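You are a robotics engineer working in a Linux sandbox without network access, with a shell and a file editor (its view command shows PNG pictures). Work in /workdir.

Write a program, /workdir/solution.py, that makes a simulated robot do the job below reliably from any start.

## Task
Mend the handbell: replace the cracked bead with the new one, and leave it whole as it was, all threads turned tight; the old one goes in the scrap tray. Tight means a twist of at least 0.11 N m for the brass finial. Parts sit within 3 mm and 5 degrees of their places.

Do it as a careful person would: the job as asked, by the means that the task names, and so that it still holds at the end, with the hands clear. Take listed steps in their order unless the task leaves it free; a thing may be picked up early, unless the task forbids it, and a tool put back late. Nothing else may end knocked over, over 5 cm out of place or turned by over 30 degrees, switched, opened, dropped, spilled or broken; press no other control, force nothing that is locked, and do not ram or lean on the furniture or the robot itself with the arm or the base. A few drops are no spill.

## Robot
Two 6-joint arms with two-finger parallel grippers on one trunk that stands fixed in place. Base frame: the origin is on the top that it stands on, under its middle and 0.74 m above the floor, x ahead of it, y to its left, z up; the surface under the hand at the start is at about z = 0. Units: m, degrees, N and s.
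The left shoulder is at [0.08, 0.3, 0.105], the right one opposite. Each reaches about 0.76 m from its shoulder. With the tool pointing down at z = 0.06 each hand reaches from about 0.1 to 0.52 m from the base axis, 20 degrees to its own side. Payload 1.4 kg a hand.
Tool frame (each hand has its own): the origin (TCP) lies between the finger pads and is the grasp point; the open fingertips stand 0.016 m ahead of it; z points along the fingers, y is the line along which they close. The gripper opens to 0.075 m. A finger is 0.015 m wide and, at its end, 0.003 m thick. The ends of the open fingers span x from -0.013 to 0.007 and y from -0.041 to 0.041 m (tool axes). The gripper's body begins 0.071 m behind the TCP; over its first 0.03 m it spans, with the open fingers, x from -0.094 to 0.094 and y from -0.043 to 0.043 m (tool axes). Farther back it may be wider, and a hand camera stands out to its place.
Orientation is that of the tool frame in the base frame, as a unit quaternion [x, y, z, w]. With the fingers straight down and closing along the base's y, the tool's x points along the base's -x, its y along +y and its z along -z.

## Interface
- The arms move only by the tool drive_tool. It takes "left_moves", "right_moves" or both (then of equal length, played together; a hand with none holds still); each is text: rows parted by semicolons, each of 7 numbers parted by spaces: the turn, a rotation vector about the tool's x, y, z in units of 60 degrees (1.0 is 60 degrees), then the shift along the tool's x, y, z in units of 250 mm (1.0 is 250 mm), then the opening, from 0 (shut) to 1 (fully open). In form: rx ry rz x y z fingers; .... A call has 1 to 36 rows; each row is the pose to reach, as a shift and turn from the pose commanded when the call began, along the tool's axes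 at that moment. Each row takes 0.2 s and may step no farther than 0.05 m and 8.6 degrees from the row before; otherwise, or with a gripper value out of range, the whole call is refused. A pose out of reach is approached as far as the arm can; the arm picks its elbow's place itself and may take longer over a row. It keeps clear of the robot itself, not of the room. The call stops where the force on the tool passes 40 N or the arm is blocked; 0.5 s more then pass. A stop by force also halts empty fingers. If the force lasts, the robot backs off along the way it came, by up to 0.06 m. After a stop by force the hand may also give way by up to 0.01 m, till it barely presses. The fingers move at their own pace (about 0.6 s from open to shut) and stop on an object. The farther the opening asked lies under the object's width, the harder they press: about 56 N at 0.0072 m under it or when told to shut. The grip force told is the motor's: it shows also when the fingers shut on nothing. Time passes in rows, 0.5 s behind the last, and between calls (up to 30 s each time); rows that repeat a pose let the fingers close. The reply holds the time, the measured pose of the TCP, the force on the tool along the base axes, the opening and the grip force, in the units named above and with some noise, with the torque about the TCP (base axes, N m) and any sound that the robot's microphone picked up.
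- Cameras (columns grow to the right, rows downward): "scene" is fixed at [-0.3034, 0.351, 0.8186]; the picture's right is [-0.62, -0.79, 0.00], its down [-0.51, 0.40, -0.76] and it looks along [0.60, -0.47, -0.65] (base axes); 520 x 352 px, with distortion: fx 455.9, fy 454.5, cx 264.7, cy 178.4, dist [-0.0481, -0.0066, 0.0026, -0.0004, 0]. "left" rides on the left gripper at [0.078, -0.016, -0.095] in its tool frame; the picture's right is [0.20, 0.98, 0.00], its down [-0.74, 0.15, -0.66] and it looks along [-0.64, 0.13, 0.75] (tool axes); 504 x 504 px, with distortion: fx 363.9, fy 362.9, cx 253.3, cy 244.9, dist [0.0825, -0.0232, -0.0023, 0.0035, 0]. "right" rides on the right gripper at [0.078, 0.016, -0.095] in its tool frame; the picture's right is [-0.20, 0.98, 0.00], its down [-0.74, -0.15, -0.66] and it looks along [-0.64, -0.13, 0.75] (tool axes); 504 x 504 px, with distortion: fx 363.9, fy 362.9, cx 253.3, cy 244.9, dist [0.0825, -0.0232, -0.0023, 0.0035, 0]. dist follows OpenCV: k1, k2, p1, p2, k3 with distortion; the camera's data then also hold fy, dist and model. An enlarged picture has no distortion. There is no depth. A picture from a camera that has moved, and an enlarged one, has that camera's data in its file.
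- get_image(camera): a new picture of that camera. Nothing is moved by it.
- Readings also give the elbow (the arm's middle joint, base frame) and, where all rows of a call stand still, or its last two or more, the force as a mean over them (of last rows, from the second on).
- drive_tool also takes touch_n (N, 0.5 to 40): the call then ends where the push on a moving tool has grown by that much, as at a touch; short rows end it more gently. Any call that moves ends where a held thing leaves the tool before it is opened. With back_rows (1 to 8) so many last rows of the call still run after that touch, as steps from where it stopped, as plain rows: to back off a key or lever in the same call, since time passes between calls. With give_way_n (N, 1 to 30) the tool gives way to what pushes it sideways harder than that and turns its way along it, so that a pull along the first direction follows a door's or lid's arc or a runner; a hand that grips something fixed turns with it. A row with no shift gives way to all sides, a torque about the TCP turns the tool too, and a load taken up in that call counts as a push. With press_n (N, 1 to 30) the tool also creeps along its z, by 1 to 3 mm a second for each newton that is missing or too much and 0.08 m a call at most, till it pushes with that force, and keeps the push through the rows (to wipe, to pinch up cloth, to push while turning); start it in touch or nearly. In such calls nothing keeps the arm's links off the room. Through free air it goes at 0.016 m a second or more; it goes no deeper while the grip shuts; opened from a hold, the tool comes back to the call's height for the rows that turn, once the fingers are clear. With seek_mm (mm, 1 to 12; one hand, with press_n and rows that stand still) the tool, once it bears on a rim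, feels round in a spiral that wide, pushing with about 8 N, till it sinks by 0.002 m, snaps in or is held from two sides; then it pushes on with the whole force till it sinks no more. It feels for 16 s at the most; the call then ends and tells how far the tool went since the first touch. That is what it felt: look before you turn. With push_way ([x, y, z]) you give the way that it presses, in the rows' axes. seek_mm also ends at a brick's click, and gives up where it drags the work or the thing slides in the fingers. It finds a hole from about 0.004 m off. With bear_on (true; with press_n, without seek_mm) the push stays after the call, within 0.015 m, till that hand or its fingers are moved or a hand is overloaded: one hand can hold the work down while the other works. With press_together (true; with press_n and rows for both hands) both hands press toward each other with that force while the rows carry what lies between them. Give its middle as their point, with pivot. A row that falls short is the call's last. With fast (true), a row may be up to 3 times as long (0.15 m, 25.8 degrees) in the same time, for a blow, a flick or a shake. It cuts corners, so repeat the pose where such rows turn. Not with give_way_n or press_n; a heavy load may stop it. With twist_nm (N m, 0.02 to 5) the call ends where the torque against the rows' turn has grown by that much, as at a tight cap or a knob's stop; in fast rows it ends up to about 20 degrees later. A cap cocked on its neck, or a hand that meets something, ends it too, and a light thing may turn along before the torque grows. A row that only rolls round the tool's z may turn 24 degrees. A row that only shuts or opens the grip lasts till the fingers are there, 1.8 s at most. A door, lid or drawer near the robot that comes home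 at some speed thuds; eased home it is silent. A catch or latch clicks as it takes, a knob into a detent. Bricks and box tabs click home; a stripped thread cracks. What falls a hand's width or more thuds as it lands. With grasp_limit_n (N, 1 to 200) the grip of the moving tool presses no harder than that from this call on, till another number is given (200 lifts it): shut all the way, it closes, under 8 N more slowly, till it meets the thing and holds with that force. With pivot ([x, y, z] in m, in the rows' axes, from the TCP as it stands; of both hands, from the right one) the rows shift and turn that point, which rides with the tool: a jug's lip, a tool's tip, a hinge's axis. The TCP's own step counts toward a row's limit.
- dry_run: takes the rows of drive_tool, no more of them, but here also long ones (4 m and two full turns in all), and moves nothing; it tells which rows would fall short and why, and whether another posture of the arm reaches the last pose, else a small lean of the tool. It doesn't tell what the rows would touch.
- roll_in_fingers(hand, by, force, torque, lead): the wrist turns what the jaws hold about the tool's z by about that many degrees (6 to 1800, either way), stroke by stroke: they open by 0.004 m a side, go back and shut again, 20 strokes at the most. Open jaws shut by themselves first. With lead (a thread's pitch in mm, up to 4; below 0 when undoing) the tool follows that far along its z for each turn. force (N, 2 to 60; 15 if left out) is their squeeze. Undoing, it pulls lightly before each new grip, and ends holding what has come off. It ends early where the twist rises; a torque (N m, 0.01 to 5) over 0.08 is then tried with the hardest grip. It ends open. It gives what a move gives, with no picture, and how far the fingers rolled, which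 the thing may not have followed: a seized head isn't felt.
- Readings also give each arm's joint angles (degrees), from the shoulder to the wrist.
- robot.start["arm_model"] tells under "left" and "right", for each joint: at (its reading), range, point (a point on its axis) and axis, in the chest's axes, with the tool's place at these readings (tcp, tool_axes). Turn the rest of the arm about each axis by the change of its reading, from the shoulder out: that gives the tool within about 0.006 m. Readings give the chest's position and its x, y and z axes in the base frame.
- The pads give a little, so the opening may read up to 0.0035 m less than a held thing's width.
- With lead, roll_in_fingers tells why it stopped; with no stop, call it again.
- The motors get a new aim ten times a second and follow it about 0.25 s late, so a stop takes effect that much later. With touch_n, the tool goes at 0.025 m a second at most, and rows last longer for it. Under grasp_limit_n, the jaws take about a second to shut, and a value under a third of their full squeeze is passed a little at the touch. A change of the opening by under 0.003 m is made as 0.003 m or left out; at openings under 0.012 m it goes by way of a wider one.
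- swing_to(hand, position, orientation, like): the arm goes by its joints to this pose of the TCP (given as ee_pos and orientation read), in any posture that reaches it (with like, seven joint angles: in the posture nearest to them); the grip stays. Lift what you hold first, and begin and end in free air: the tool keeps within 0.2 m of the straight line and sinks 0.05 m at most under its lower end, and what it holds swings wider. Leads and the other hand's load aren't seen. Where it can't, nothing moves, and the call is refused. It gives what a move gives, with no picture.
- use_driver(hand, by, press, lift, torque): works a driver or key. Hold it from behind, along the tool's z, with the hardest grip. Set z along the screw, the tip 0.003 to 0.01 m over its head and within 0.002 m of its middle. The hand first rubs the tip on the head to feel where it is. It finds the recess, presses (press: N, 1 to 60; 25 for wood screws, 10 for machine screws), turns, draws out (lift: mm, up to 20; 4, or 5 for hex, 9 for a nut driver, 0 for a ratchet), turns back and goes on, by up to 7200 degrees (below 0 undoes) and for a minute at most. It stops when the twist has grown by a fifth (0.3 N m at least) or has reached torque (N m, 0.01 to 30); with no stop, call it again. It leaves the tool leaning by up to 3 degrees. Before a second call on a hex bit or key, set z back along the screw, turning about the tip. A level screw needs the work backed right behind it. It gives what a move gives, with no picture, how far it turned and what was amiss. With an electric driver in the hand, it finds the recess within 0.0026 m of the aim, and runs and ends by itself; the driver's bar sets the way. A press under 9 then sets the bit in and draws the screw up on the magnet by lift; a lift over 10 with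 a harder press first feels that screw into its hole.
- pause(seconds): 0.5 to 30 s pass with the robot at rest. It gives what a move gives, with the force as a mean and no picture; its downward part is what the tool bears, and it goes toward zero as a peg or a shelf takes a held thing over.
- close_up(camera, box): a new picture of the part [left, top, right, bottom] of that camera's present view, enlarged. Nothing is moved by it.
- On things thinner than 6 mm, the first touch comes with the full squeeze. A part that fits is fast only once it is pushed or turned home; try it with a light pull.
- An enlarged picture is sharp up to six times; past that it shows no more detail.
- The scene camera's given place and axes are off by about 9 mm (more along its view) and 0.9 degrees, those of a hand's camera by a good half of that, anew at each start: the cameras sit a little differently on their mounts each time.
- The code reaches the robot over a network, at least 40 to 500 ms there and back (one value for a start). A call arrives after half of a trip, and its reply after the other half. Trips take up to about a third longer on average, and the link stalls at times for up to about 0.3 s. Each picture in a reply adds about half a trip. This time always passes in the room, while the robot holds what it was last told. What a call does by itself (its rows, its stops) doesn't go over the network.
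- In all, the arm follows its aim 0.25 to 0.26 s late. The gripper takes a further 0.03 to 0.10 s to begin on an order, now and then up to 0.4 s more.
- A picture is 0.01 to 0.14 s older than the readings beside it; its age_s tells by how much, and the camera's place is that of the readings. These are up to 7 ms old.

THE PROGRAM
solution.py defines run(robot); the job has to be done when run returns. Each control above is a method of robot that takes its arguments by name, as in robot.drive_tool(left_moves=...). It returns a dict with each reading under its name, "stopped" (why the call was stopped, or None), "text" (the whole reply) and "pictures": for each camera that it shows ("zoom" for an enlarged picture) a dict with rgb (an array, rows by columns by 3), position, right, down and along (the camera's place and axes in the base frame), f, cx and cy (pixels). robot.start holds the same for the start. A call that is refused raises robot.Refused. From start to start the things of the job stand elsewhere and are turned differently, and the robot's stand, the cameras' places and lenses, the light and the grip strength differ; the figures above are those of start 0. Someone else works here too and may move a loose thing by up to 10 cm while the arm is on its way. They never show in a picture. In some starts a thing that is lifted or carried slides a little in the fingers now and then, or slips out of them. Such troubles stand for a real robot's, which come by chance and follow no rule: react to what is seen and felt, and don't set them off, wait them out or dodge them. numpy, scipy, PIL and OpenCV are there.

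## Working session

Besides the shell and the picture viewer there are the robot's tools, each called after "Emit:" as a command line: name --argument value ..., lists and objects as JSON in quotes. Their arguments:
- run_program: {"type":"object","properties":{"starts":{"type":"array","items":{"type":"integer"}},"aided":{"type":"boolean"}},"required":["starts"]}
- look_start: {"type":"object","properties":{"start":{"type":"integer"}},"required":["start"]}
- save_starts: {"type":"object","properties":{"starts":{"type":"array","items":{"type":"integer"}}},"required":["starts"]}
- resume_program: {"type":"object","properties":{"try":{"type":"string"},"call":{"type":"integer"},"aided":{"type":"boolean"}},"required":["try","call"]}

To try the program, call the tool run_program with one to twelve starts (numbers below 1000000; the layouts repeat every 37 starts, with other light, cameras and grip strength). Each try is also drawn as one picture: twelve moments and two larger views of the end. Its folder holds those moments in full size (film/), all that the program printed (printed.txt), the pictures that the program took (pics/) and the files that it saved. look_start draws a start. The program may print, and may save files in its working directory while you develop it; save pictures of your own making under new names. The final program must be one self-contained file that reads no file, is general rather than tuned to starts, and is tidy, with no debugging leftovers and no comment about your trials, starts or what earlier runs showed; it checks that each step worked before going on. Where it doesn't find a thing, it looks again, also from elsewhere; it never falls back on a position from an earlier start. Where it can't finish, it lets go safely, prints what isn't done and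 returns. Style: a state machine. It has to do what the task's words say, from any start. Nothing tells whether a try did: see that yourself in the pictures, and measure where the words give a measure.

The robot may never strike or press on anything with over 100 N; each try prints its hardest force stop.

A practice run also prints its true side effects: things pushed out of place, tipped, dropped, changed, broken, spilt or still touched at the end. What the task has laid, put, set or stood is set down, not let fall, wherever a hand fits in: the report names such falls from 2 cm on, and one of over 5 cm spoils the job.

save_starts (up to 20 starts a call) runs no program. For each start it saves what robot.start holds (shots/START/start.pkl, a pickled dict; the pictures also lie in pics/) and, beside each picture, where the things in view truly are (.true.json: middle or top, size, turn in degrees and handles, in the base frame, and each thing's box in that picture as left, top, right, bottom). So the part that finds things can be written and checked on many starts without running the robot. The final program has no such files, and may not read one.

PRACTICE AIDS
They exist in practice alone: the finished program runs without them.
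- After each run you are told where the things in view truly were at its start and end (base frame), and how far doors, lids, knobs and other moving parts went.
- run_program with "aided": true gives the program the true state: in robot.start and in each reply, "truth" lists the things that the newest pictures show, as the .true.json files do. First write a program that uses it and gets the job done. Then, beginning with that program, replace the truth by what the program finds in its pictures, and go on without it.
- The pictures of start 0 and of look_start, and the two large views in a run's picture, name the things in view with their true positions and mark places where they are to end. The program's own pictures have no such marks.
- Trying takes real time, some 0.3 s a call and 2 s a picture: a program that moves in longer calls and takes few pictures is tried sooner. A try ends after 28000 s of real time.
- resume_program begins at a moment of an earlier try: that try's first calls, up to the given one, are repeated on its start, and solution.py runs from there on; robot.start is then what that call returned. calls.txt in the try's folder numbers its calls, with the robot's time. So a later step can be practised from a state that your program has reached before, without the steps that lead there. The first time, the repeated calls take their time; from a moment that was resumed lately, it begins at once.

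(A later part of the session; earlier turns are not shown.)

```bash
cd /workdir && cat src/e_job.py | head -420
```

```text
# ---------------------------------------------------------------- the job

THREAD_PITCH, THREAD_TURNS = 0.8 * MM, 6
GRIP_FORCE, TURNING_GRIP = 25, 40
PRESS, FIRM_PRESS = 10, 15
TIGHT = 0.22  # N m
PLAY = 0.014  # by how much the open fingers are wider than a part
OVER_ROD = TIP + 0.015
MOST_STEPS, MOST_TROUBLES, MOST_IN_A_ROW = 150, 30, 8

# Yaw and pitch in degrees, and how far back from the bell and how high the tool stands, in mm.
CALIBRATION_VIEWS = [(0, 15, 60, 210), (45, 15, 50, 210), (70, 15, 110, 110), (75, 10, 30, 200), (25, 28, 100, 235),
                     (-25, 5, 60, 170), (-70, 15, 110, 110), (-75, 10, 30, 200), (-45, 15, 50, 210), (0, 20, 20, 200)]


class Part:
    """A loose part. It is gripped by its middle, some way ahead of the tool's origin."""

    def __init__(self, name, outline, colour, ahead):
        self.name, self.outline, self.colour, self.ahead = name, outline, colour, ahead * MM
        self.height, self.width = outline[-1, 1], 2 * outline[:, 0].max()
        self.place = self.last_seen = None
        self.false_leads = []

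    def shape(self, height=0.0):
        return self.outline + [0, height], self.colour

    def grasp(self, foot, R):
        return foot + self.height / 2 * UP - self.ahead * R[:, 2], R


def box(foot, radius, low, high):
    return foot + np.array([(x, y, z) for x in (-radius, radius) for y in (-radius, radius) for z in (low, high)])


def prior(across_table, height):
    return np.diag([across_table, across_table, height]) ** 2


# How far a guess may be off, as a covariance of its place and a spread of its tilt.
ON_TABLE, ANYHOW = (prior(0.03, 0.7 * MM), 0.15 * DEG), (prior(0.03, 0.03), 5 * DEG)


class Job:
    """The state machine. Each state does one step and returns the next state, or None to have it chosen."""

    def __init__(self, robot):
        self.robot = robot
        self.arms = [Arm(robot, "right"), Arm(robot, "left")]
        self.cast = colour_cast(robot.start["pictures"]["scene"])
        self.overview = View(robot.start["pictures"]["scene"], self.cast)
        self.cracked, self.new = Part("cracked bead", BALL, "purple", 11), Part("new bead", BALL, "purple", 10)
        self.finial = Part("finial", KNOB, "gold", 7)
        upper = [Part("lower silver bead", FLUTED, "silver", 13.3), Part("green bead", BARREL, "green", 7),
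                 Part("orange bead", FACETED, "orange", 11), Part("upper silver bead", FLUTED, "silver", 13.3), self.finial]
        self.stack, self.wanted = [self.cracked] + upper, [self.new] + upper
        self.bell = self.tray = self.held = self.grip = self.lost = None
        self.rise, self.undone = 0.0, 0.0
        self.surveyed = self.scrapped = self.regrip = self.tight = self.done = False
        self.troubles, self.in_a_row = 0, 0

    # What is where

    def seat(self, count=None):
        """The height at which a part sits on so many others."""
        return SHOULDER + sum(part.height for part in self.stack[:count])

    def top_foot(self):
        return self.bell + (self.seat(-1) + self.rise) * UP

    def bell_shapes(self):
        return [(BODY, "gold"), (ROD, "gold")] + [part.shape(self.seat(k) + self.rise * (part is self.finial))
                                                  for k, part in enumerate(self.stack)]

    def standing(self, without=None):
        return [part for part in self.wanted + [self.cracked] if part.place is not None and part is not without]

    def columns(self, without=None):
        """What stands on the table, as upright columns (x, y, radius, top)."""
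        columns = [(*part.place[:2], part.width / 2, part.height) for part in self.standing(without)]
        if self.bell is not None:
            columns += [(*self.bell[:2], np.interp(z, BODY[1:-1, 1], BODY[1:-1, 0]), z + 0.004) for z in np.arange(0, 0.06, 0.004)]
            columns += [(*self.bell[:2], 0.003, TIP), (*self.bell[:2], 0.0135, self.seat() + self.rise)]
        if self.tray is not None and without is not self.cracked:
            columns.append((*self.tray[:2], 0.066, 0.024))
        return columns

    def known_things(self, view, without):
        """Where a picture shows the things whose places are known."""
        mask = view.silhouette(self.bell_shapes(), self.bell, UP)
        for part in self.standing(without):
            mask |= view.silhouette([part.shape()], part.place, UP)
        margin = int(0.003 * view.f / norm(self.bell - view.pos)) + 1
        return cv2.dilate(mask, np.ones((2 * margin + 1,) * 2, "u1"))

    def carrying(self, foot, R):
        """The pose, turned about like R, that stands the held part upright with its foot at a point."""
        for _ in range(4):
            R = turn(np.cross(R @ self.grip[1], UP)) @ R
        return foot - R @ self.grip[0], R

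    def held_pose(self):
        p, R = self.arm.pose
        return p + R @ self.grip[0], R @ self.grip[1]

    def hold(self, part, foot, axis):
        p, R = self.arm.pose
        middle = R.T @ (foot + part.height / 2 * axis - p) * [1, 0, 1]
        self.held, self.grip = part, (middle - part.height / 2 * unit(R.T @ axis), unit(R.T @ axis))

    def hand_spheres(self, width):
        if self.held is None:
            return hull(width)
        return np.vstack([hull(width), [*self.grip[0] + self.held.height / 2 * self.grip[1], self.held.width / 2]])

    # Moving

    def travel(self, p, R, opening=None):
        """Takes the lowest way to a pose that leaves room round the hand and what it holds."""
        arm, ways = self.arm, []
        spheres = self.hand_spheres(arm.width if opening is None else opening)
        if opening is not None and arm.width > opening + 0.005:
            arm.fingers(opening)
        for poses in routes(arm, (p, R)):
            gaps = clearance([arm.pose] + poses, spheres, self.columns(), max(p[0], arm.pose[0][0]))
            ways.append((min(gaps.min() + MM - min(ROOM_ENOUGH, gaps[0], gaps[-1]), 0), poses))
        for lack, poses in sorted(ways, key=lambda way: -way[0]):
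            if lack > -ROOM_ENOUGH * 0.6 and arm.can_follow(poses):
                return arm.follow(poses, opening)
        raise Trouble(f"the {arm.hand} arm finds no free way")

    def has_room(self, pose):
        return (clearance([pose], hull(self.arm.width), self.columns(), self.bell[0] + 0.02)[0] > ROOM_ENOUGH
                and self.arm.can_follow([pose]))

    def attitude_for(self, point, poses, pitches=(20,)):
        """The plainest attitude toward a point whose poses the arm can follow, or None."""
        for pitch in pitches:
            for yaw in (0, -25, 25, -50, 50, -75, 75):
                R = facing(self.arm, point, yaw * DEG, pitch * DEG)
                if self.arm.can_follow(poses(R)):
                    return R
        return None

    def rest(self):
        self.travel(*post(self.arm, self.arm.side * 25 * DEG))

    def stand_off(self, point):
        """Goes to where the hand's camera looks at a point from above all things."""
        out = point - self.arm.base
        self.travel(*post(self.arm, bearing(out), np.clip(norm(flat(out)) - 0.1, 0.15, 0.34)))

    # Looking

    def scene(self, points=None):
        """A picture from the fixed camera, enlarged to the points if any are given."""
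        if points is None:
            view = View(self.robot.get_image(camera="scene")["pictures"]["scene"], self.cast)
        else:
            view = View(self.robot.close_up(camera="scene", box=self.overview.frame(points))["pictures"]["zoom"], self.cast)
        view.pos = self.overview.pos
        return view

    def surveys(self, near=None):
        """Pictures of the table from one place after another, beginning round a point if one is given."""
        if near is not None:
            self.rest()
            yield self.scene(box(flat(near), 0.085, 0, 0))
            self.stand_off(near)
            yield self.arm.look()
        self.rest()
        yield self.scene()
        for azimuth in (10, 45, 80, -25):
            self.travel(*post(self.arm, -self.arm.side * azimuth * DEG, 0.16))
            yield self.arm.look()
            yield self.scene()

    def sight(self, shapes, place, extent, trust=ON_TABLE, part=None):
        """A sighting of upright shapes within some way of a place, or None."""
        view = self.arm.look(box(flat(place), extent + 0.015, 0, shapes[-1][0][-1, 1]))
        fingers = finger_mask(view, self.arm)
        for foot in candidates(view, shapes, place, extent, fingers | self.known_things(view, part) if part else fingers):
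            sighting = fit(view, shapes, foot, UP, *trust, 6 * MM if shapes[0][1] in HUES else 3 * MM, fingers)
            if sighting and sighting.share > 0.55:
                return sighting
        return None

    def sight_bell(self, trust=ON_TABLE, reach=4 * MM, lifted=0.0):
        foot = self.bell + lifted * UP
        view = self.arm.look(np.vstack([box(foot, 0.04, 0, 0.02), box(foot, 0.016, TIP, max(self.seat(), TIP) + 0.01)]))
        sighting = fit(view, self.bell_shapes(), foot, UP, *trust, reach, finger_mask(view, self.arm))
        return sighting if sighting and sighting.share > 0.5 and sighting.matched > 30 else None

    def see_bell(self):
        """Brings the bell's place up to date."""
        before = self.bell = flat(self.bell)
        sighting = self.sight_bell() or self.sight(self.bell_shapes(), before, 0.12)
        self.bell = sighting and sighting.foot
        if sighting is None or norm(self.bell - before) > 0.012:
            raise Trouble("the bell is not where it was")

    def see_part(self, part):
        """Brings the place of a part on the table up to date."""
        before = flat(part.place)
        view = self.arm.look(box(before, 0.022, 0, part.height))
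        sighting = fit(view, [part.shape()], before, UP, *ON_TABLE, 4 * MM, finger_mask(view, self.arm))
        if sighting is None or sighting.share < 0.6:
            sighting = self.sight([part.shape()], before, 0.03, part=part)
        if sighting is None:
            part.place = None
            part.false_leads.append(before)
            raise Trouble(f"the {part.name} is not where it was")
        part.place = part.last_seen = sighting.foot

    def see_held(self):
        """Brings up to date how the held part sits in the fingers."""
        part, (foot, axis) = self.held, self.held_pose()
        if not self.holding():
            raise Trouble(f"the {part.name} is not in the fingers")
        view = self.arm.look(box(foot, 0.016, -0.004, part.height))
        sighting = fit(view, [part.shape()], foot, axis, prior(0.7 * MM, 1.5 * MM), 1.5 * DEG, 4 * MM, finger_mask(view, self.arm))
        if sighting and sighting.share > 0.45:
            self.hold(part, sighting.foot, sighting.axis)

    def holding(self):
        return self.held is not None and self.arm.opening == 0 and self.arm.width > 0.6 * self.held.width

    def sight_on_rod(self, part, view, count):
        """A sighting of a part that sits on so many others, or None."""
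        foot = self.bell + (self.seat(count) + self.rise * (part is self.finial)) * UP
        sighting = fit(view, [part.shape()], foot, UP, prior(0.5 * MM, 3 * MM if part is self.finial else MM), 0.5 * DEG,
                       5 * MM if part is self.finial else 2 * MM, finger_mask(view, self.arm))
        return sighting if sighting and sighting.share > 0.55 else None

    def rod_views(self, low, high):
        """Enlarged pictures of the rod between two heights, from one side after another."""
        for yaw in (0, 40, -40):
            R = facing(self.arm, self.bell, yaw * DEG)
            pose = self.bell + 0.205 * UP + 0.04 * unit(flat(R[:, 0])), R
            if self.has_room(pose):
                self.travel(*pose)
                self.see_bell()
                yield self.arm.look(box(self.bell, 0.018, low - 0.005, high + 0.005))

    def find_tray(self):
        for view in self.surveys():
            lead = tray_middle(view)
            if lead is not None:
                self.stand_off(lead)
                seen = tray_middle(self.arm.look())
                self.tray = lead if seen is None else seen
                return
        raise Trouble("the tray is nowhere to be seen")

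    def find_part(self, part):
        """Looks for a part on the table, first round where it was last."""
        near = self.bell if part.last_seen is None else part.last_seen
        for count, view in enumerate(self.surveys(part.last_seen)):
            extent = 0.115 if count < 2 and part.last_seen is not None else 0.33
            leads = candidates(view, [part.shape()], near, extent, self.known_things(view, part))
            for lead in sorted(leads, key=lambda lead: norm(lead - near)):
                if any(norm(lead - other) < 0.015 for other in part.false_leads) or not on_bench(lead):
                    continue
                if norm(lead - self.arm.base) > 0.19:
                    self.stand_off(lead)
                    sighting = self.sight([part.shape()], lead, 0.025, part=part)
                    if sighting is None:
                        continue
                    lead = sighting.foot
                part.place = flat(lead)
                return
        part.false_leads = []
        raise Trouble(f"the {part.name} is nowhere to be seen")

    # Steps that several states share

    def close_on(self, part, locate, R):
        """Centres the open fingers on a part, whose foot locate looks for, and grips it."""
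        arm = self.arm
        for _ in range(3):
            foot = locate()
            p, R = part.grasp(foot, R)
            miss = arm.pose[0] - p
            if norm(miss) > 0.008:
                raise Trouble(f"the {part.name} is not between the fingers")
            if norm(flat(miss)) < 1.2 * MM and abs(miss[2]) < 1.5 * MM or norm(arm.go(p, R, free=False)) < MM:
                break
        arm.fingers(0.0, grasp_limit_n=TURNING_GRIP if part is self.finial else GRIP_FORCE)
        if abs(arm.width - part.width) > 3.5 * MM:
            arm.fingers(part.width + PLAY)
            raise Trouble(f"the fingers missed the {part.name}")
        self.hold(part, foot, UP)
        self.regrip = False

    def locate_top(self):
        self.see_bell()
        return self.top_foot()

    def let_go(self, lift):
        p, R = self.arm.pose
        poses = [(p, R)] * 5 + between((p, R), (p + lift * UP, R), 0.015, 1)
        opening, self.lost, self.held = self.held.width + PLAY, self.held, None
        self.arm.follow(poses, [0.0] + [opening] * len(poses))
        self.lost = None

    def stroke_range(self):
        """The yaws between which the hand can turn the finial."""
        foot, ends = self.bell + (TIP + 0.002) * UP, []
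        for way in (-1, 1):
            yaws = way * np.arange(80, -31, -10) * DEG
            ends.append(next((yaw for yaw in yaws if self.arm.can_follow(
                [self.finial.grasp(foot, facing(self.arm, foot, yaw + way * 4 * DEG))])), 0.0))
        if ends[1] - ends[0] < 30 * DEG:
            raise Trouble("the finial is out of reach")
        return ends

    def grip_finial(self, yaw):
        """Brings the open fingers round the finial at a yaw and grips it."""
        arm, finial, opening = self.arm, self.finial, self.finial.width + 0.02
        if norm(arm.pose[0] - finial.grasp(self.top_foot(), arm.pose[1])[0]) > 0.015:
            R = facing(arm, self.bell)
            self.travel(*finial.grasp(self.top_foot() + 0.04 * UP, R), opening)
            arm.go(*finial.grasp(self.locate_top(), R))
        foot = self.top_foot()
        begin = turn_vector(arm.pose[1] @ facing(arm, foot).T)[2]
        yaws = np.linspace(begin, yaw, 2 + int(abs(yaw - begin) / (7 * DEG)))
        poses = [arm.pose] * 3 + [finial.grasp(foot, facing(arm, foot, k)) for k in yaws]
        self.held = None
        arm.follow(poses, [arm.opening] + [opening] * len(poses))
        self.close_on(finial, self.locate_top, facing(arm, foot, yaw))

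    def comes_off(self):
        """Lifts the finial a little and sees whether the bell stays behind."""
        p, R = self.arm.pose
        self.arm.go(p + 0.011 * UP, R, step=0.004, free=False)
        self.stack.pop()
        sighting = self.sight_bell((prior(2 * MM, 8 * MM), DEG), 6 * MM, 4 * MM)
        if sighting and sighting.foot[2] - self.bell[2] < 3.5 * MM:
            return True
        self.stack.append(self.finial)
        self.arm.go(p + MM * UP, R, step=0.004, free=False)
        return False

    def free_spots(self):
        """Places on the table where the hand has room to stand the held part and to take it again, with its poses."""
        arm, spots = self.arm, []
        columns = np.array(self.columns())
        for radius in np.arange(0.21, 0.35, 0.015):
            for azimuth in np.arange(-1.5, 1.5, 0.015 / radius):
                spot = arm.base + radius * heading(azimuth)
                gap = (np.linalg.norm(columns[:, :2] - spot[:2], axis=1) - columns[:, 2]).min()
                if 0.11 < spot[0] < LEAFLET_FOOT - 0.045 and -0.43 < spot[1] < 0.38 and gap > 0.03 and norm(spot - self.bell) > 0.09:
                    crowding = max(0.042 - gap, 0) + (max(0.08 - norm(spot - self.new.place), 0) if self.new.place is not None else 0)
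                    spots.append((norm(spot - self.bell) + 10 * crowding + 2 * max(0.24 - radius, 0), spot))
        for _, spot in sorted(spots, key=lambda item: item[0]):
            plain = [self.finial.grasp(spot + height * UP, facing(arm, spot)) for height in (HOVER, -0.012)]
            if clearance(plain, hull(0.045), columns, 0).min() < ROOM_ENOUGH or not arm.can_follow(plain):
                continue
            for yaw in (0, -40, 40, -80, 80):
                poses = [self.carrying(spot + height * UP, facing(arm, spot, yaw * DEG)) for height in (HOVER, 0)]
                if clearance(poses, hull(0.04), columns, 0).min() > ROOM_ENOUGH and arm.can_follow(poses):
                    yield spot, poses[0][1]

    def grasps(self, part):
        """Attitudes in which the hand can take a part off the table, the best first."""
        arm, options = self.arm, []
        columns, spheres = self.columns(part), hull(part.width + PLAY)
        tangent = np.cross(unit(flat(part.place) - arm.base), UP)
        for lean in (0, -15, 15, -30):
            for yaw in range(-90, 91, 15):
                for pitch in (20, 10, 0, 30, 40, 50):
                    R = turn(lean * DEG * tangent) @ facing(arm, part.place, yaw * DEG, pitch * DEG)
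                    poses = [part.grasp(part.place + height * UP, R) for height in (HOVER, 0)]
                    options.append((abs(yaw) / 90 + abs(pitch - 20) / 8 + abs(lean) / 5, poses))
        rated = []
        for cost, poses in options:
            gap = clearance(poses, spheres, columns, part.place[0]).min()
            if gap > MM and off_table(poses[-1], spheres):
                rated.append((cost + max(ROOM_ENOUGH - gap, 0) / (2 * MM), poses))
        for _, poses in sorted(rated, key=lambda option: option[0]):
            if arm.can_follow(poses):
                yield poses[0][1]

    def threading_attitude(self):
        """The attitude in which the held part can go down the rod, or None if it must be gripped anew."""
        def poses(R):
            return [self.carrying(self.bell + height * UP, R) for height in (OVER_ROD, self.seat())]

        if self.held is self.finial and norm(np.cross(self.grip[1], attitude(0, PITCH)[2])) > 8 * DEG:
            return None
        return self.attitude_for(self.bell, poses) if 5 * DEG < np.arctan2(-self.grip[1][0], -self.grip[1][2]) < 42 * DEG else None

    # States

    def retract(self):
        """Lifts both hands above all things and out of the fixed camera's view."""
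        for arm in self.arms[::-1]:
            self.arm = arm
            arm.go(flat(arm.pose[0]) + (TRAVEL_HEIGHT + 0.01) * UP, facing(arm, arm.pose[0]))
            self.rest()

    def find_bell(self):
        for view in self.surveys():
            for lead in candidates(view, self.bell_shapes(), [0.27, 0.0], 0.45)[:2]:
                nearer = min(self.arms, key=lambda arm: norm(lead - arm.base) + 0.03 * arm.side)
                if nearer is not self.arm and not self.surveyed:
                    self.rest()
                    self.arm = nearer
                self.stand_off(lead)
                if self.held is None:
                    self.arm.note_fingertips(self.arm.look())
                    self.arm.learn()
                sighting = self.sight(self.bell_shapes(), lead, 0.1, ANYHOW)
                if sighting:
                    self.arm.note_bell(sighting, moved=True)
                    self.bell = self.arm.learn()
                    return None if self.surveyed else self.calibrate
```

```bash
cd /workdir && sed -n 420,700p src/e_job.py
```

```text
                    return None if self.surveyed else self.calibrate
        raise Trouble("the bell is nowhere to be seen")

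    def calibrate(self):
        """Looks at the bell from several sides, to learn where the hand and its camera truly are."""
        arm = self.arm
        for yaw, pitch, back, height in CALIBRATION_VIEWS:
            R = facing(arm, self.bell, yaw * DEG, pitch * DEG)
            poses = [(self.bell + MM * (height * UP + share * back * unit(flat(R[:, 0]))), R) for share in (1, 0.7, 0.4)]
            pose = next((pose for pose in poses if self.has_room(pose)), None)
            if pose is None:
                continue
            self.travel(*pose)
            sighting = self.sight_bell(ANYHOW, 8 * MM) or self.sight(self.bell_shapes(), self.bell, 0.12, ANYHOW)
            if sighting:
                arm.note_bell(sighting, moved=norm(flat(sighting.foot - self.bell)) > 0.025)
                arm.note_fingertips(arm.look(box(arm.pose[0] + 0.012 * R[:, 2], 0.035, 0, 0)))
                self.bell = arm.learn()
        if len(arm.sightings) < 4:
            self.bell = None
            raise Trouble("the bell cannot be seen well")

    def survey(self):
        """Sets the fixed camera right by the bell, and finds the tray and the new bead."""
        self.rest()
        for lead in candidates(self.scene(), self.bell_shapes(), self.bell, 0.06)[:1]:
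            self.overview.pos = self.overview.pos - (lead - flat(self.bell))
        self.find_tray()
        self.find_part(self.new)
        self.surveyed = True

    def unscrew(self):
        low, high = self.stroke_range()
        while self.undone < 2.5 * THREAD_TURNS:
            self.grip_finial(low)
            turned, _ = self.arm.press_and_turn(PRESS, self.held_pose()[0], high - low)
            self.undone += turned / (2 * np.pi)
            self.rise = min(self.undone, THREAD_TURNS) * THREAD_PITCH
            if self.undone > THREAD_TURNS - 0.3 and self.comes_off():
                self.rise = self.undone = 0.0
                self.arm.go(*self.carrying(self.bell + OVER_ROD * UP, facing(self.arm, self.bell, high / 2)))
                return None
        raise Trouble("the finial does not come off")

    def take_off(self):
        """Lifts the top bead off the rod. For the lowest, the hand leans further, to keep off the rod's tip."""
        arm, part = self.arm, self.stack[-1]
        feet = self.bell + OVER_ROD * UP, self.top_foot()
        R = self.attitude_for(self.bell, lambda R: [part.grasp(foot, R) for foot in feet],
                              (30, 34, 27) if len(self.stack) == 1 else (20, 15, 25))
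        if R is None:
            raise Trouble(f"the {part.name} is out of reach")
        self.travel(*part.grasp(feet[0], R), part.width + PLAY + 0.004)
        arm.go(*part.grasp(self.locate_top(), R))
        self.close_on(part, self.locate_top, R)
        self.stack.pop()
        part.last_seen = self.bell
        arm.rise(OVER_ROD - self.seat(), step=0.012)

    def park(self):
        """Stands the held part on a free spot of the table."""
        arm, part = self.arm, self.held
        spot, R = next(self.free_spots(), (None, None))
        if spot is None:
            raise Trouble(f"there is no room for the {part.name}")
        self.travel(*self.carrying(spot + HOVER * UP, R))
        self.see_held()
        view = arm.look(box(spot, 0.04, 0, 0.02))
        for other in self.standing():
            for lead in candidates(view, [other.shape()], spot, 0.028, finger_mask(view, arm) | self.known_things(view, None)):
                sighting = fit(view, [other.shape()], lead, UP, *ON_TABLE, 4 * MM, finger_mask(view, arm))
                if sighting and sighting.share > 0.6:
                    other.place = other.last_seen = sighting.foot
                    raise Trouble(f"the {other.name} is in the way")
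        arm.go(*self.carrying(spot + 0.004 * UP, R), step=0.015)
        arm.go(*self.carrying(spot - 0.7 * MM * UP, R), step=0.002, free=False)
        part.place, part.last_seen, part.false_leads = spot, spot, []
        self.let_go(HOVER)
        self.see_part(part)

    def scrap(self):
        """Lays the cracked bead in the tray."""
        arm, part = self.arm, self.cracked
        self.stand_off(self.tray)
        self.tray = tray_middle(arm.look())
        if self.tray is None:
            self.find_tray()
        self.see_held()
        middle = self.grip[0] + part.height / 2 * self.grip[1]

        def poses(R):
            return [(self.tray + height * UP - R @ middle, R) for height in (0.06, 0.017)]

        R = self.attitude_for(self.tray, poses, (30, 40, 20, 50, 10, 0))
        if R is None:
            raise Trouble("the tray is out of reach")
        self.travel(*poses(R)[0])
        view = arm.look()
        floor = view.pixel(self.tray + 0.004 * UP + 0.02 * np.array([heading(k * np.pi / 4) for k in range(8)]))
        if sample(view.colour("red"), floor).mean() < 0.7:
            raise Trouble("the tray is not where it was")
        arm.go(*poses(R)[1], step=0.008, free=False)
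        part.last_seen = self.tray
        self.let_go(0.05)
        self.scrapped = True

    def fetch(self):
        """Takes the part that is needed next off the table."""
        arm, part = self.arm, self.wanted[len(self.stack)] if self.scrapped else self.cracked
        if part.place is None:
            self.find_part(part)
        for R in self.grasps(part):
            try:
                self.travel(*part.grasp(part.place + HOVER * UP, R), part.width + PLAY)
                break
            except Trouble:
                continue
        else:
            part.false_leads.append(part.place)
            part.place = None
            raise Trouble(f"the {part.name} is out of reach")

        def locate():
            self.see_part(part)
            return part.place

        before = part.place
        if norm(locate() - before) > 0.008:
            raise Trouble(f"the {part.name} is not where it was")
        arm.follow([part.grasp(part.place + height * UP, R) for height in np.linspace(HOVER, 0, 5)], free=False)
        self.close_on(part, locate, R)
        part.place, part.false_leads = None, []
        arm.rise(HOVER, step=0.012)
        self.see_held()

    def thread(self):
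        """Sets the held part on the rod, and leads a bead down to its seat."""
        arm, part, R = self.arm, self.held, self.threading_attitude()
        if R is None or self.regrip:
            return self.park
        self.travel(*self.carrying(self.bell + OVER_ROD * UP, R))
        part.last_seen, outward = self.bell, unit(flat(self.bell) - arm.base)
        depth = 0.003 if part is self.finial else 0.007
        for miss in (0, 2.2, -2.2, 4.4, -4.4):
            self.see_held()
            self.see_bell()
            tip = self.bell + TIP * UP + miss * MM * outward
            arm.settle(*self.carrying(tip + 0.004 * UP, R), 0.6 * MM, step=0.006)
            if arm.go(*self.carrying(tip - depth * UP, R), step=0.003, free=False)[2] < depth / 2:
                break
            arm.go(*self.carrying(tip + 0.012 * UP, R), step=0.006)
        else:
            self.regrip = True
            raise Trouble(f"the {part.name} does not go on the rod")
        if part is self.finial:
            self.stack.append(part)
            self.rise = THREAD_TURNS * THREAD_PITCH
            return self.tighten
        p, R = self.carrying(self.bell + (self.seat() + MM) * UP, R)
        short = max((FINGER_ROOM - (p - tip) @ R[:, 2]) / R[2, 2], 0)
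        arm.go(p + short * UP + (miss * MM) * outward, R, step=0.008, free=False)
        self.stack.append(part)
        self.let_go(OVER_ROD - self.seat(-1) - short)
        if not self.sight_on_rod(part, arm.look(box(self.top_foot(), 0.018, -0.005, 0.03)), -1):
            self.lost = part
            raise Trouble(f"the {part.name} is not seen on the rod")

    def tighten(self):
        """Screws the finial down until the twist is well over what is asked."""
        arm, (low, high), turns = self.arm, self.stroke_range(), 0.0
        if self.held:
            begin = turn_vector(arm.pose[1] @ facing(arm, self.bell).T)[2]
            turns -= arm.press_and_turn(PRESS, self.held_pose()[0], low - begin, twist_nm=TIGHT)[0] / (2 * np.pi)
        rise = self.rise
        while turns < 2 * THREAD_TURNS:
            self.rise = max(rise - turns * THREAD_PITCH, 0)
            self.grip_finial(high)
            turned, stopped = arm.press_and_turn(FIRM_PRESS, self.held_pose()[0], low - high, twist_nm=TIGHT)
            turns -= turned / (2 * np.pi)
            if stopped:
                self.tight = True
                self.let_go(0.035)
                return None
        raise Trouble("the finial does not get tight")

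    def inspect(self):
        """Looks whether the finial is home and the cracked bead lies in the tray."""
        sighting = next(filter(None, (self.sight_on_rod(self.finial, view, -1) for view in self.rod_views(TIP - 0.01, TIP + 0.02))), None)
        self.rise = sighting and sighting.foot[2] - self.bell[2] - self.seat(-1)
        self.done = True

    def recover(self):
        """Gets the hand free after a step that failed, and sees where the part in hand has got to."""
        arm = self.arm
        if self.held and (self.held in self.stack or not self.holding()):
            self.lost, self.held = self.held, None
        if self.held is None and arm.opening < 0.03:
            arm.fingers(0.042)
        height = arm.pose[0][2]
        by_rod = self.bell is not None and norm(flat(arm.pose[0] - self.bell)) < 0.045
        lift = (OVER_ROD + 0.025 if by_rod else HOVER + 0.02) - height
        if lift > 0.003:
            arm.rise(min(lift, 0.01), step=0.005)
            arm.rise(height + lift - arm.pose[0][2])
        if self.lost and self.bell is not None:
            self.take_stock(self.lost)
            self.lost = None

    def take_stock(self, part):
        """Sees whether a part that has left the fingers is on the rod."""
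        if part in self.stack:
            self.stack.remove(part)
        views = self.rod_views(self.seat(), self.seat() + part.height)
        if any(self.sight_on_rod(part, view, None) for view in views):
            self.stack.append(part)
            part.place = None
        elif part is self.finial:
            self.rise = self.undone = 0.0

    def choose(self):
        """The state that comes next, by how things stand."""
        if self.done:
            return None
        if self.bell is None:
            return self.find_bell
        if not self.surveyed:
            return self.survey if len(self.arm.sightings) > 3 else self.calibrate
        if self.held is self.cracked:
            return self.scrap
        if self.held:
            return self.thread if self.scrapped and self.held is self.wanted[len(self.stack)] else self.park
        if self.cracked in self.stack:
            return self.unscrew if self.stack[-1] is self.finial else self.take_off
        if self.stack != self.wanted or not self.scrapped:
            return self.fetch
        return self.inspect if self.tight else self.tighten

    def run(self, state):
        for _ in range(MOST_STEPS):
            if state is None:
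                break
            progress = len(self.stack), self.scrapped, self.surveyed
            try:
                state = state() or self.choose()
            except (Trouble, self.robot.Refused) as trouble:
                self.troubles, self.in_a_row = self.troubles + 1, self.in_a_row + 1
                if self.troubles > MOST_TROUBLES or self.in_a_row > MOST_IN_A_ROW:
                    print(f"Giving up: {trouble}.")
                    break
                state = self.recover
            if progress != (len(self.stack), self.scrapped, self.surveyed):
                self.in_a_row = 0
        self.rest()


def run(robot):
    job = Job(robot)
    job.run(job.retract)
```

```bash
cd /workdir && cat src/a_geom.py src/d_room.py; cat mk.py dev.py lg.sh
```

```text
"""Mends the handbell: takes the handle apart, swaps the cracked bead and builds it up again.

Lengths are in metres and angles in radians unless a name or a comment says otherwise.
"""
import cv2
import numpy as np
from scipy.spatial.transform import Rotation

UP = np.array([0.0, 0.0, 1.0])
MM = 0.001
DEG = np.pi / 180


# ---------------------------------------------------------------- geometry

def norm(v):
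    return float(np.linalg.norm(v))


def unit(v):
    return np.asarray(v, float) / np.linalg.norm(v, axis=-1, keepdims=True)


def flat(v):
    return np.array([v[0], v[1], 0.0])


def heading(angle):
    return np.array([np.cos(angle), np.sin(angle), 0.0])


def bearing(v):
    return float(np.arctan2(v[1], v[0]))


def turn(v):
    """The rotation matrix of a rotation vector."""
    return cv2.Rodrigues(np.array(v, float))[0]


def turn_vector(R):
    return Rotation.from_matrix(R).as_rotvec()


def attitude(azimuth, pitch):
    """Tool axes that point down, lean outward by pitch and close across the azimuth."""
    return turn(azimuth * UP) @ turn([0, -pitch, 0]) @ np.diag([-1.0, 1.0, -1.0])


def across(axis):
    """Two unit vectors square to the axis, as columns."""
    u = unit(np.cross([0, 1, 0] if abs(axis[1]) < 0.8 else [0, 0, -1], axis))
    return np.array([u, np.cross(axis, u)]).T


class Chain:
    """The nominal kinematics of one arm."""

    JOINTS = [0, 1, 3, 4, 5, 6]
    MASSES = [1.2, 0.9, 0.45, 0.4, 0.7]

    def __init__(self, start, hand):
        model, chest = start["arm_model"][hand], np.array(start["chest position"])
        self.home = np.radians(model["at"])[self.JOINTS]
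        self.limits = np.radians(model["range"])[self.JOINTS]
        self.points = np.array(model["point"])[self.JOINTS] + chest
        self.axes = unit(np.array(model["axis"])[self.JOINTS])
        self.tcp = np.array(model["tcp"]) + chest
        self.tool = Rotation.from_matrix(np.array(model["tool_axes"]).T).as_matrix()
        self.base = flat(self.points[0])

    def forward(self, q):
        """The tool's place and axes, and a point and the axis of each joint."""
        R, shift, points, axes = np.eye(3), np.zeros(3), [], []
        for point, axis, angle in zip(self.points, self.axes, q - self.home):
            points.append(R @ point + shift)
            axes.append(R @ axis)
            R = R @ turn(axis * angle)
            shift = points[-1] - R @ point
        return R @ self.tcp + shift, R @ self.tool, np.array(points), np.array(axes)

    def inverse(self, p, R, q):
        """The joint angles near q for a pose, and whether they meet it."""
        q = q.copy()
        for _ in range(25):
            at, tool, points, axes = self.forward(q)
            error = np.r_[p - at, turn_vector(R @ tool.T)]
            if np.abs(error).max() < 1e-5:
                return q, True
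            J = np.vstack([np.cross(axes, at - points).T, axes.T])
            step = np.linalg.solve(J.T @ J + 1e-5 * np.eye(6), J.T @ error)
            q = q + step * min(1.0, 0.5 / np.abs(step).max())
        return q, False

    def weight_torques(self, q):
        """Roughly what gravity loads each joint with, in N m."""
        p, R, points, axes = self.forward(q)
        centres = np.vstack([(points[1:4] + points[2:5]) / 2, points[5], p + R @ [-0.04, 0, -0.09]])
        masses = np.triu(np.ones((6, 5)), -1) * self.MASSES
        moments = masses @ centres - masses.sum(1)[:, None] * points
        return (np.cross(moments, -9.81 * UP) * axes).sum(1)


# ---------------------------------------------------------------- the room

PITCH = 20 * DEG
TRAVEL_HEIGHT = 0.215
HOVER = 0.035
ROOM_ENOUGH = 12 * MM
FINGER_ROOM = 0.059  # how far behind the tool's origin the space between the fingers is free
LEAFLET_FOOT, LEAFLET_HEIGHT, LEAFLET_LEAN = 0.33, 0.27, 20 * DEG


def finger_section(z):
    """The back edge and the thickness of a finger at a place along the tool."""
    return np.interp(-z, [-0.016, 0.035, 0.063], [-0.005, -0.045, -0.094]), np.interp(-z, [-0.016, 0.07], [0.004, 0.025])


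def hull(width):
    """Spheres (x, y, z, radius) in the tool's frame that cover the gripper."""
    spheres = []
    for z in np.arange(0.014, -0.07, -0.007):
        back, thickness = finger_section(z)
        for x in np.linspace(back + thickness / 2, 0.006 - thickness / 2, 2 + int(-back / 0.012)):
            spheres += [(x, side * (width + thickness) / 2, z, thickness / 2) for side in (-1, 1)]
    spheres += [(x, y, -0.083, 0.012) for x in np.linspace(-0.084, -0.002, 7) for y in np.linspace(-0.033, 0.033, 6)]
    spheres += [(x, y, -0.107, 0.02) for x in np.linspace(0.015, 0.083, 4) for y in (-0.017, 0.017)]
    spheres += [(-0.044, 0, z, 0.036) for z in (-0.11, -0.14, -0.17, -0.2)] + [(-0.105, 0, -0.16, 0.036)]
    return np.array(spheres)


def clearance(poses, spheres, columns, farthest):
    """For each pose, the gap between the spheres and upright columns (x, y, radius, top) or the leaflet.

    The leaflet stands ahead of the work, behind the farthest thing that is to be reached.
    """
    points = np.array([p + spheres[:, :3] @ R.T for p, R in poses])
    behind = (max(LEAFLET_FOOT, farthest + 0.045) - points[..., 0]) * np.cos(LEAFLET_LEAN) + points[..., 2] * np.sin(LEAFLET_LEAN)
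    gaps = np.maximum(behind, points[..., 2] - LEAFLET_HEIGHT)
    for x, y, radius, top in columns:
        aside, above = np.hypot(points[..., 0] - x, points[..., 1] - y) - radius, points[..., 2] - top
        gaps = np.minimum(gaps, np.where((aside > 0) & (above > 0), np.hypot(aside, above), np.maximum(aside, above)))
    return (gaps - spheres[:, 3]).min(1)


def off_table(pose, spheres):
    """Whether all of the gripper but the fingers' ends is well above the table."""
    behind = spheres[spheres[:, 2] < -0.015]
    return (pose[0][2] + behind[:, :3] @ pose[1][2] - behind[:, 3]).min() > 0.008


def on_bench(point):
    """Whether a point lies on the bench's free part, off the robot's feet."""
    feet = np.array([(0, 0), (0.05, 0.3), (0.05, -0.3)])
    return 0.03 < point[0] < 0.55 and abs(point[1]) < 0.55 and np.linalg.norm(feet - point[:2], axis=1).min() > 0.085


def facing(arm, point, yaw=0.0, pitch=PITCH):
    """The attitude that leans away from the arm's base toward a point."""
    return attitude(bearing(point - arm.base) + yaw, pitch)


def post(arm, azimuth, radius=0.19):
    """A pose above everything on the table."""
    return arm.base + radius * heading(azimuth) + (TRAVEL_HEIGHT + 0.01) * UP, attitude(azimuth, PITCH)


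def swing(arm, start, end):
    """Poses from one pose to another that come no nearer to the arm's base than those two."""
    least = min(norm(flat(p) - arm.base) for p, _ in (start, end))
    return [(p + max(least / norm(flat(p) - arm.base) - 1, 0) * (flat(p) - arm.base), R)
            for p, R in between(start, end, 0.025, 6 * DEG)]


def climb(arm, pose, level, aside):
    """The stops on the way from a pose up to a level, where the tool takes its usual attitude if it must.

    Aside: from a pose near the arm's base, the tool first moves outward.
    """
    p, R = pose
    out = flat(p) - arm.base
    if aside and norm(out) < 0.2 and p[2] < 0.1:
        return [pose] + climb(arm, (arm.base + 0.21 * unit(out) + 0.09 * UP, facing(arm, p)), level, False)
    top = flat(p) + max(p[2], level) * UP
    if arm.solve(top, R) is not None:
        return [pose, (top, R)]
    middle = flat(p) + max(p[2], 0.13) * UP, R
    return [pose, middle, post(arm, bearing(p - arm.base), np.clip(norm(flat(p) - arm.base), 0.17, 0.36))]


def routes(arm, goal):
    """Ways to a goal that the joints allow, from the lowest to the highest."""
    start = arm.pose
    for aside in (False, True):
        for level in (0.0, 0.09, 0.14, TRAVEL_HEIGHT):
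            stops = climb(arm, start, level, aside) + climb(arm, goal, level, aside)[::-1]
            poses = [pose for a, b in zip(stops, stops[1:]) if norm(a[0] - b[0]) + norm(a[1] - b[1]) > 1e-6
                     for pose in swing(arm, a, b)] + [goal]
            if arm.reaches(poses):
                yield poses


def finger_mask(view, arm):
    """Where the fingers are in a picture of their hand."""
    p, R = arm.pose
    mask = np.zeros(view.grey.shape, "u1")
    for side in (-1, 1):
        corners = []
        for z in (0.017, -0.04):
            back, thickness = finger_section(z)
            corners += [(x, side * (arm.width / 2 + y), z) for x in (back, 0.007) for y in (0, thickness)]
        pixels = np.clip(view.pixel(p + np.array(corners) @ R.T), -9000, 9000)
        cv2.fillConvexPoly(mask, cv2.convexHull(pixels.astype("i4")), 1)
    return mask
import sys,glob
a=dict(x.split('=') for x in sys.argv[1:] if '=' in x)
s=''.join(open(f).read() for f in sorted(glob.glob('/workdir/src/*.py')))
if 'final' not in sys.argv:
    r=a.get('resume','')
    if r:
        d,n=r.split(':'); r=glob.glob(f'/workdir/runs/{d}*/ck_{int(n):04d}_*')[0]; print(r)
    s+=f"\nRESUME={r!r}; UNTIL={a.get('until','')!r}; SAVE={a.get('save','1')}; EXTRA={a.get('extra','') and '/workdir/'+a['extra']!r}\n"
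    s+="STATES='retract find_bell calibrate survey unscrew take_off park scrap fetch thread tighten inspect recover relay pick_up upright'.split()\n"+open('/workdir/dev.py').read()
open('/workdir/solution.py','w').write(s); compile(s,'s','exec')


# ======================= development hooks (never part of the final program)
import pickle, io, time, traceback, os
np.set_printoptions(precision=1, suppress=True, linewidth=200)
class Spy:
    def __init__(s, robot, n=0):
        s.r, s.start, s.n, s.truth, s.t, s.last = robot, robot.start, n, {}, 0, None
        s.Refused = robot.Refused; s.note(robot.start); s.pics = 0
    def note(s, r):
        for t in r.get('truth') or []:
            n = t['name']
            if n == 'silver fluted bead' or n == 'leaflet':
                continue
            s.truth[n] = t
        if r.get('truth'): s.silver = [t for t in r['truth'] if t['name'] == 'silver fluted bead']
        s.t = r.get('time_s', s.t)
    def __getattr__(s, name):
        def call(**k):
            r = getattr(s.r, name)(**k); s.n += 1; s.note(r); s.last = r
            if name == 'drive_tool':
                h = 'left' if 'left_moves' in k else 'right'
                snd = [l for l in r['text'].split('\n') if 'sound' in l or 'hear' in l]
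                o = {a: b for a, b in k.items() if 'moves' not in a and a != 'push_way'}
                L(f"  #{s.n} drive {h[0]} {k[h+'_moves'].count(';')+1} {o or ''} p{np.array(r[h+'_ee_pos'])*1000} w{r[h+'_grip_width']*1000:.1f} F{np.array(r[h+'_ft_force'])} Tz{r[h+'_wrist_torque'][2]:.2f} {r['stopped'] or ''} {snd or ''}", {a: b for a, b in r.items() if not a.startswith(('left_', 'right_', 'chest')) and 'joints allow' not in a and a not in ('time_s', 'pictures', 'truth', 'text', 'stopped', 'taken')} or '')
            if name == 'dry_run' and 'every row is in reach' not in r:
                L(f"  #{s.n} dry", [str(b)[:110] for a, b in r.items() if 'short' in a])
            return r
        return call
LOG = None; SPY = None; JOB = None; FITS = []
def L(*a):
    print(*a, file=LOG); LOG.flush()
def tru(name):
    t = SPY.truth.get(name)
    return None if t is None else np.array(t.get('centre', t.get('top'))) * 1000
NAMES = {'cracked bead': 'cracked bead', 'new bead': 'new bead', 'finial': 'brass finial', 'green bead': 'green barrel bead', 'orange bead': 'orange faceted bead'}
def true_part(part, near):
    ts = [SPY.truth.get(NAMES[part.name])] if part.name in NAMES else getattr(SPY, 'silver', [])
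    ts = [t for t in ts if t]
    if not ts: return ''
    c = (near + part.height / 2 * UP); t = min(ts, key=lambda t: norm(t['centre'] - c))
    return f"err{(c - t['centre']) * 1000} tilt {t['tilt']} yaw {t['yaw']}"
_fit = fit
def fit(view, shapes, foot, axis, shift, tilt, reach, hidden):
    s = _fit(view, shapes, foot, axis, shift, tilt, reach, hidden)
    L(f"  #{SPY.n} fit {shapes[-1][1]}x{len(shapes)} ", None if s is None else f"d{(s.foot - foot) * 1000} axis{s.axis[:2] / DEG} n{s.matched} share {s.share:.2f}")
    if SAVE:
        im = np.clip(view.rgb[..., ::-1], 0, 255).astype('u1').copy()
        f, a = (foot, axis) if s is None else (s.foot, s.axis)
        for o, c in shapes:
            for u in view.pixel(contour(o, f, a, view.pos, 0.001)[0]):
                if view.holds(u): cv2.circle(im, (int(round(u[0])), int(round(u[1]))), 1, (0, 0, 255) if s is None else (0, 255, 0), -1)
        if hidden is not None: cv2.drawContours(im, cv2.findContours(hidden, cv2.RETR_LIST, cv2.CHAIN_APPROX_NONE)[0], -1, (255, 128, 0), 1)
        cv2.imwrite(f'fit_{SPY.n:04d}.jpg', im); cv2.imwrite(f'raw_{SPY.n:04d}.png', np.clip(view.rgb[..., ::-1] * 0.85, 0, 255).astype('u1'))
        FITS.append(dict(args=(foot, axis, shift, tilt, reach), mask=cv2.imencode('.png', hidden)[1], hand=JOB.arm.hand, cast=JOB.arm.cast, file=SPY.n, n=SPY.n, joints=view.joints, f=view.f, centre=view.centre, pos=view.pos, R=view.R, shapes=shapes, foot=f, axis=a, ok=s is not None, truth=dict(SPY.truth), state=STATE, w=JOB.arm.width, pose=JOB.arm.pose, cov=None if s is None else s.covariance))
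    return s
def after(name, f):
    g = getattr(Job, name)
    def w(self, *a, **k):
        r = g(self, *a, **k); f(self, r, *a); return r
    w.__name__ = name; setattr(Job, name, w)
def bell_note(j):
    t = SPY.truth.get('brass bell'); f = SPY.truth.get('brass finial')
    return f"{j.bell * 1000}" + (f" err{j.bell * 1000 + [0, 0, 77] - tru('brass bell')} tilt {t['tilt']} yaw {t['yaw']}" if t else '') + (f" finial z {f['centre'][2]} yaw {f['yaw']}" if f else '')
after('see_bell', lambda j, r, *a: L('   bell', bell_note(j)))
after('see_part', lambda j, r, p, *a: L('   part', p.name, p.place * 1000, true_part(p, p.place)))
after('see_held', lambda j, r, *a: L('   held', j.held.name, j.grip[0] * 1000, j.grip[1] / DEG, true_part(j.held, j.held_pose()[0])))
after('calibrate', lambda j, r: L('   errors', j.arm.errors[:9] / DEG, j.arm.errors[9:12] * 1000, j.arm.errors[12:] / DEG, len(j.arm.sightings), len(j.arm.fingertips), bell_note(j)))
after('inspect', lambda j, r: print('rise', j.rise, 'troubles', j.troubles))
after('survey', lambda j, r: L('   tray', j.tray * 1000, tru('scrap tray'), 'bead', j.new.place * 1000, tru('new bead')))
class P(pickle.Pickler):
    def persistent_id(s, o):
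        if o is SPY: return 'robot'
        if isinstance(o, View): o.colours = {}
        if isinstance(o, type) and globals().get(o.__name__) is o and o.__name__ in ('Job', 'Arm', 'Chain', 'Part', 'View', 'Sighting'): return o.__name__
class U(pickle.Unpickler):
    def persistent_load(s, i): return SPY if i == 'robot' else globals()[i]
class Stop(BaseException): pass
STATE = ''; COUNT = {}
def staged(name):
    g = getattr(Job, name)
    def w(self, *a):
        global STATE
        if a: return g(self, *a)
        STATE = name; COUNT[name] = COUNT.get(name, 0) + 1
        with open(f'ck_{SPY.n:04d}_{name}.pkl', 'wb') as f: P(f).dump(self)
        L(f'== #{SPY.n} {name} t={SPY.t:.0f} held={self.held and self.held.name} stack={len(self.stack)}')
        if UNTIL in (name, f'{name}{COUNT[name]}'): raise Stop
        try: return g(self)
        except (Trouble, SPY.Refused) as t:
            L('!! trouble', t); print(f'#{SPY.n} {name}: {str(t)[:90]}'); raise
    w.__name__ = name; setattr(Job, name, w)
for _n in STATES:
    if hasattr(Job, _n): staged(_n)
def run(robot):
    global LOG, SPY, JOB
    LOG = open('log.txt', 'w'); t0 = time.process_time()
    SPY = Spy(robot, int(os.path.basename(RESUME)[3:7]) if RESUME else 0)
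    JOB = U(open(RESUME, 'rb')).load() if RESUME else Job(SPY)
    try:
        if EXTRA: exec(open(EXTRA).read(), globals())
        else: JOB.run(getattr(JOB, os.path.basename(RESUME)[8:-4]) if RESUME else JOB.retract)
    except Stop: pass
    except Trouble: L(traceback.format_exc())
    except Exception: L(traceback.format_exc()); print(traceback.format_exc()[-500:])
    pickle.dump(FITS, open('fits.pkl', 'wb'))
    print(f'calls {SPY.n} t {SPY.t:.0f} cpu {time.process_time() - t0:.0f} last {STATE}')
#!/bin/bash
# lg.sh run from to [pattern to drop]
awk -v a=$2 -v b=$3 'match($0,/#[0-9]+/){n=substr($0,RSTART+1,RLENGTH-1)+0} n>=a&&n<=b' /workdir/runs/$1/log.txt | sed -E "s/ +\{\"[a-z]+ joints allow.*//; s/, \"[a-z]+ joints allow.*//; s/ +/ /g" | grep -vE "${4:-ZZZ}" | cut -c1-${W:-170}
```

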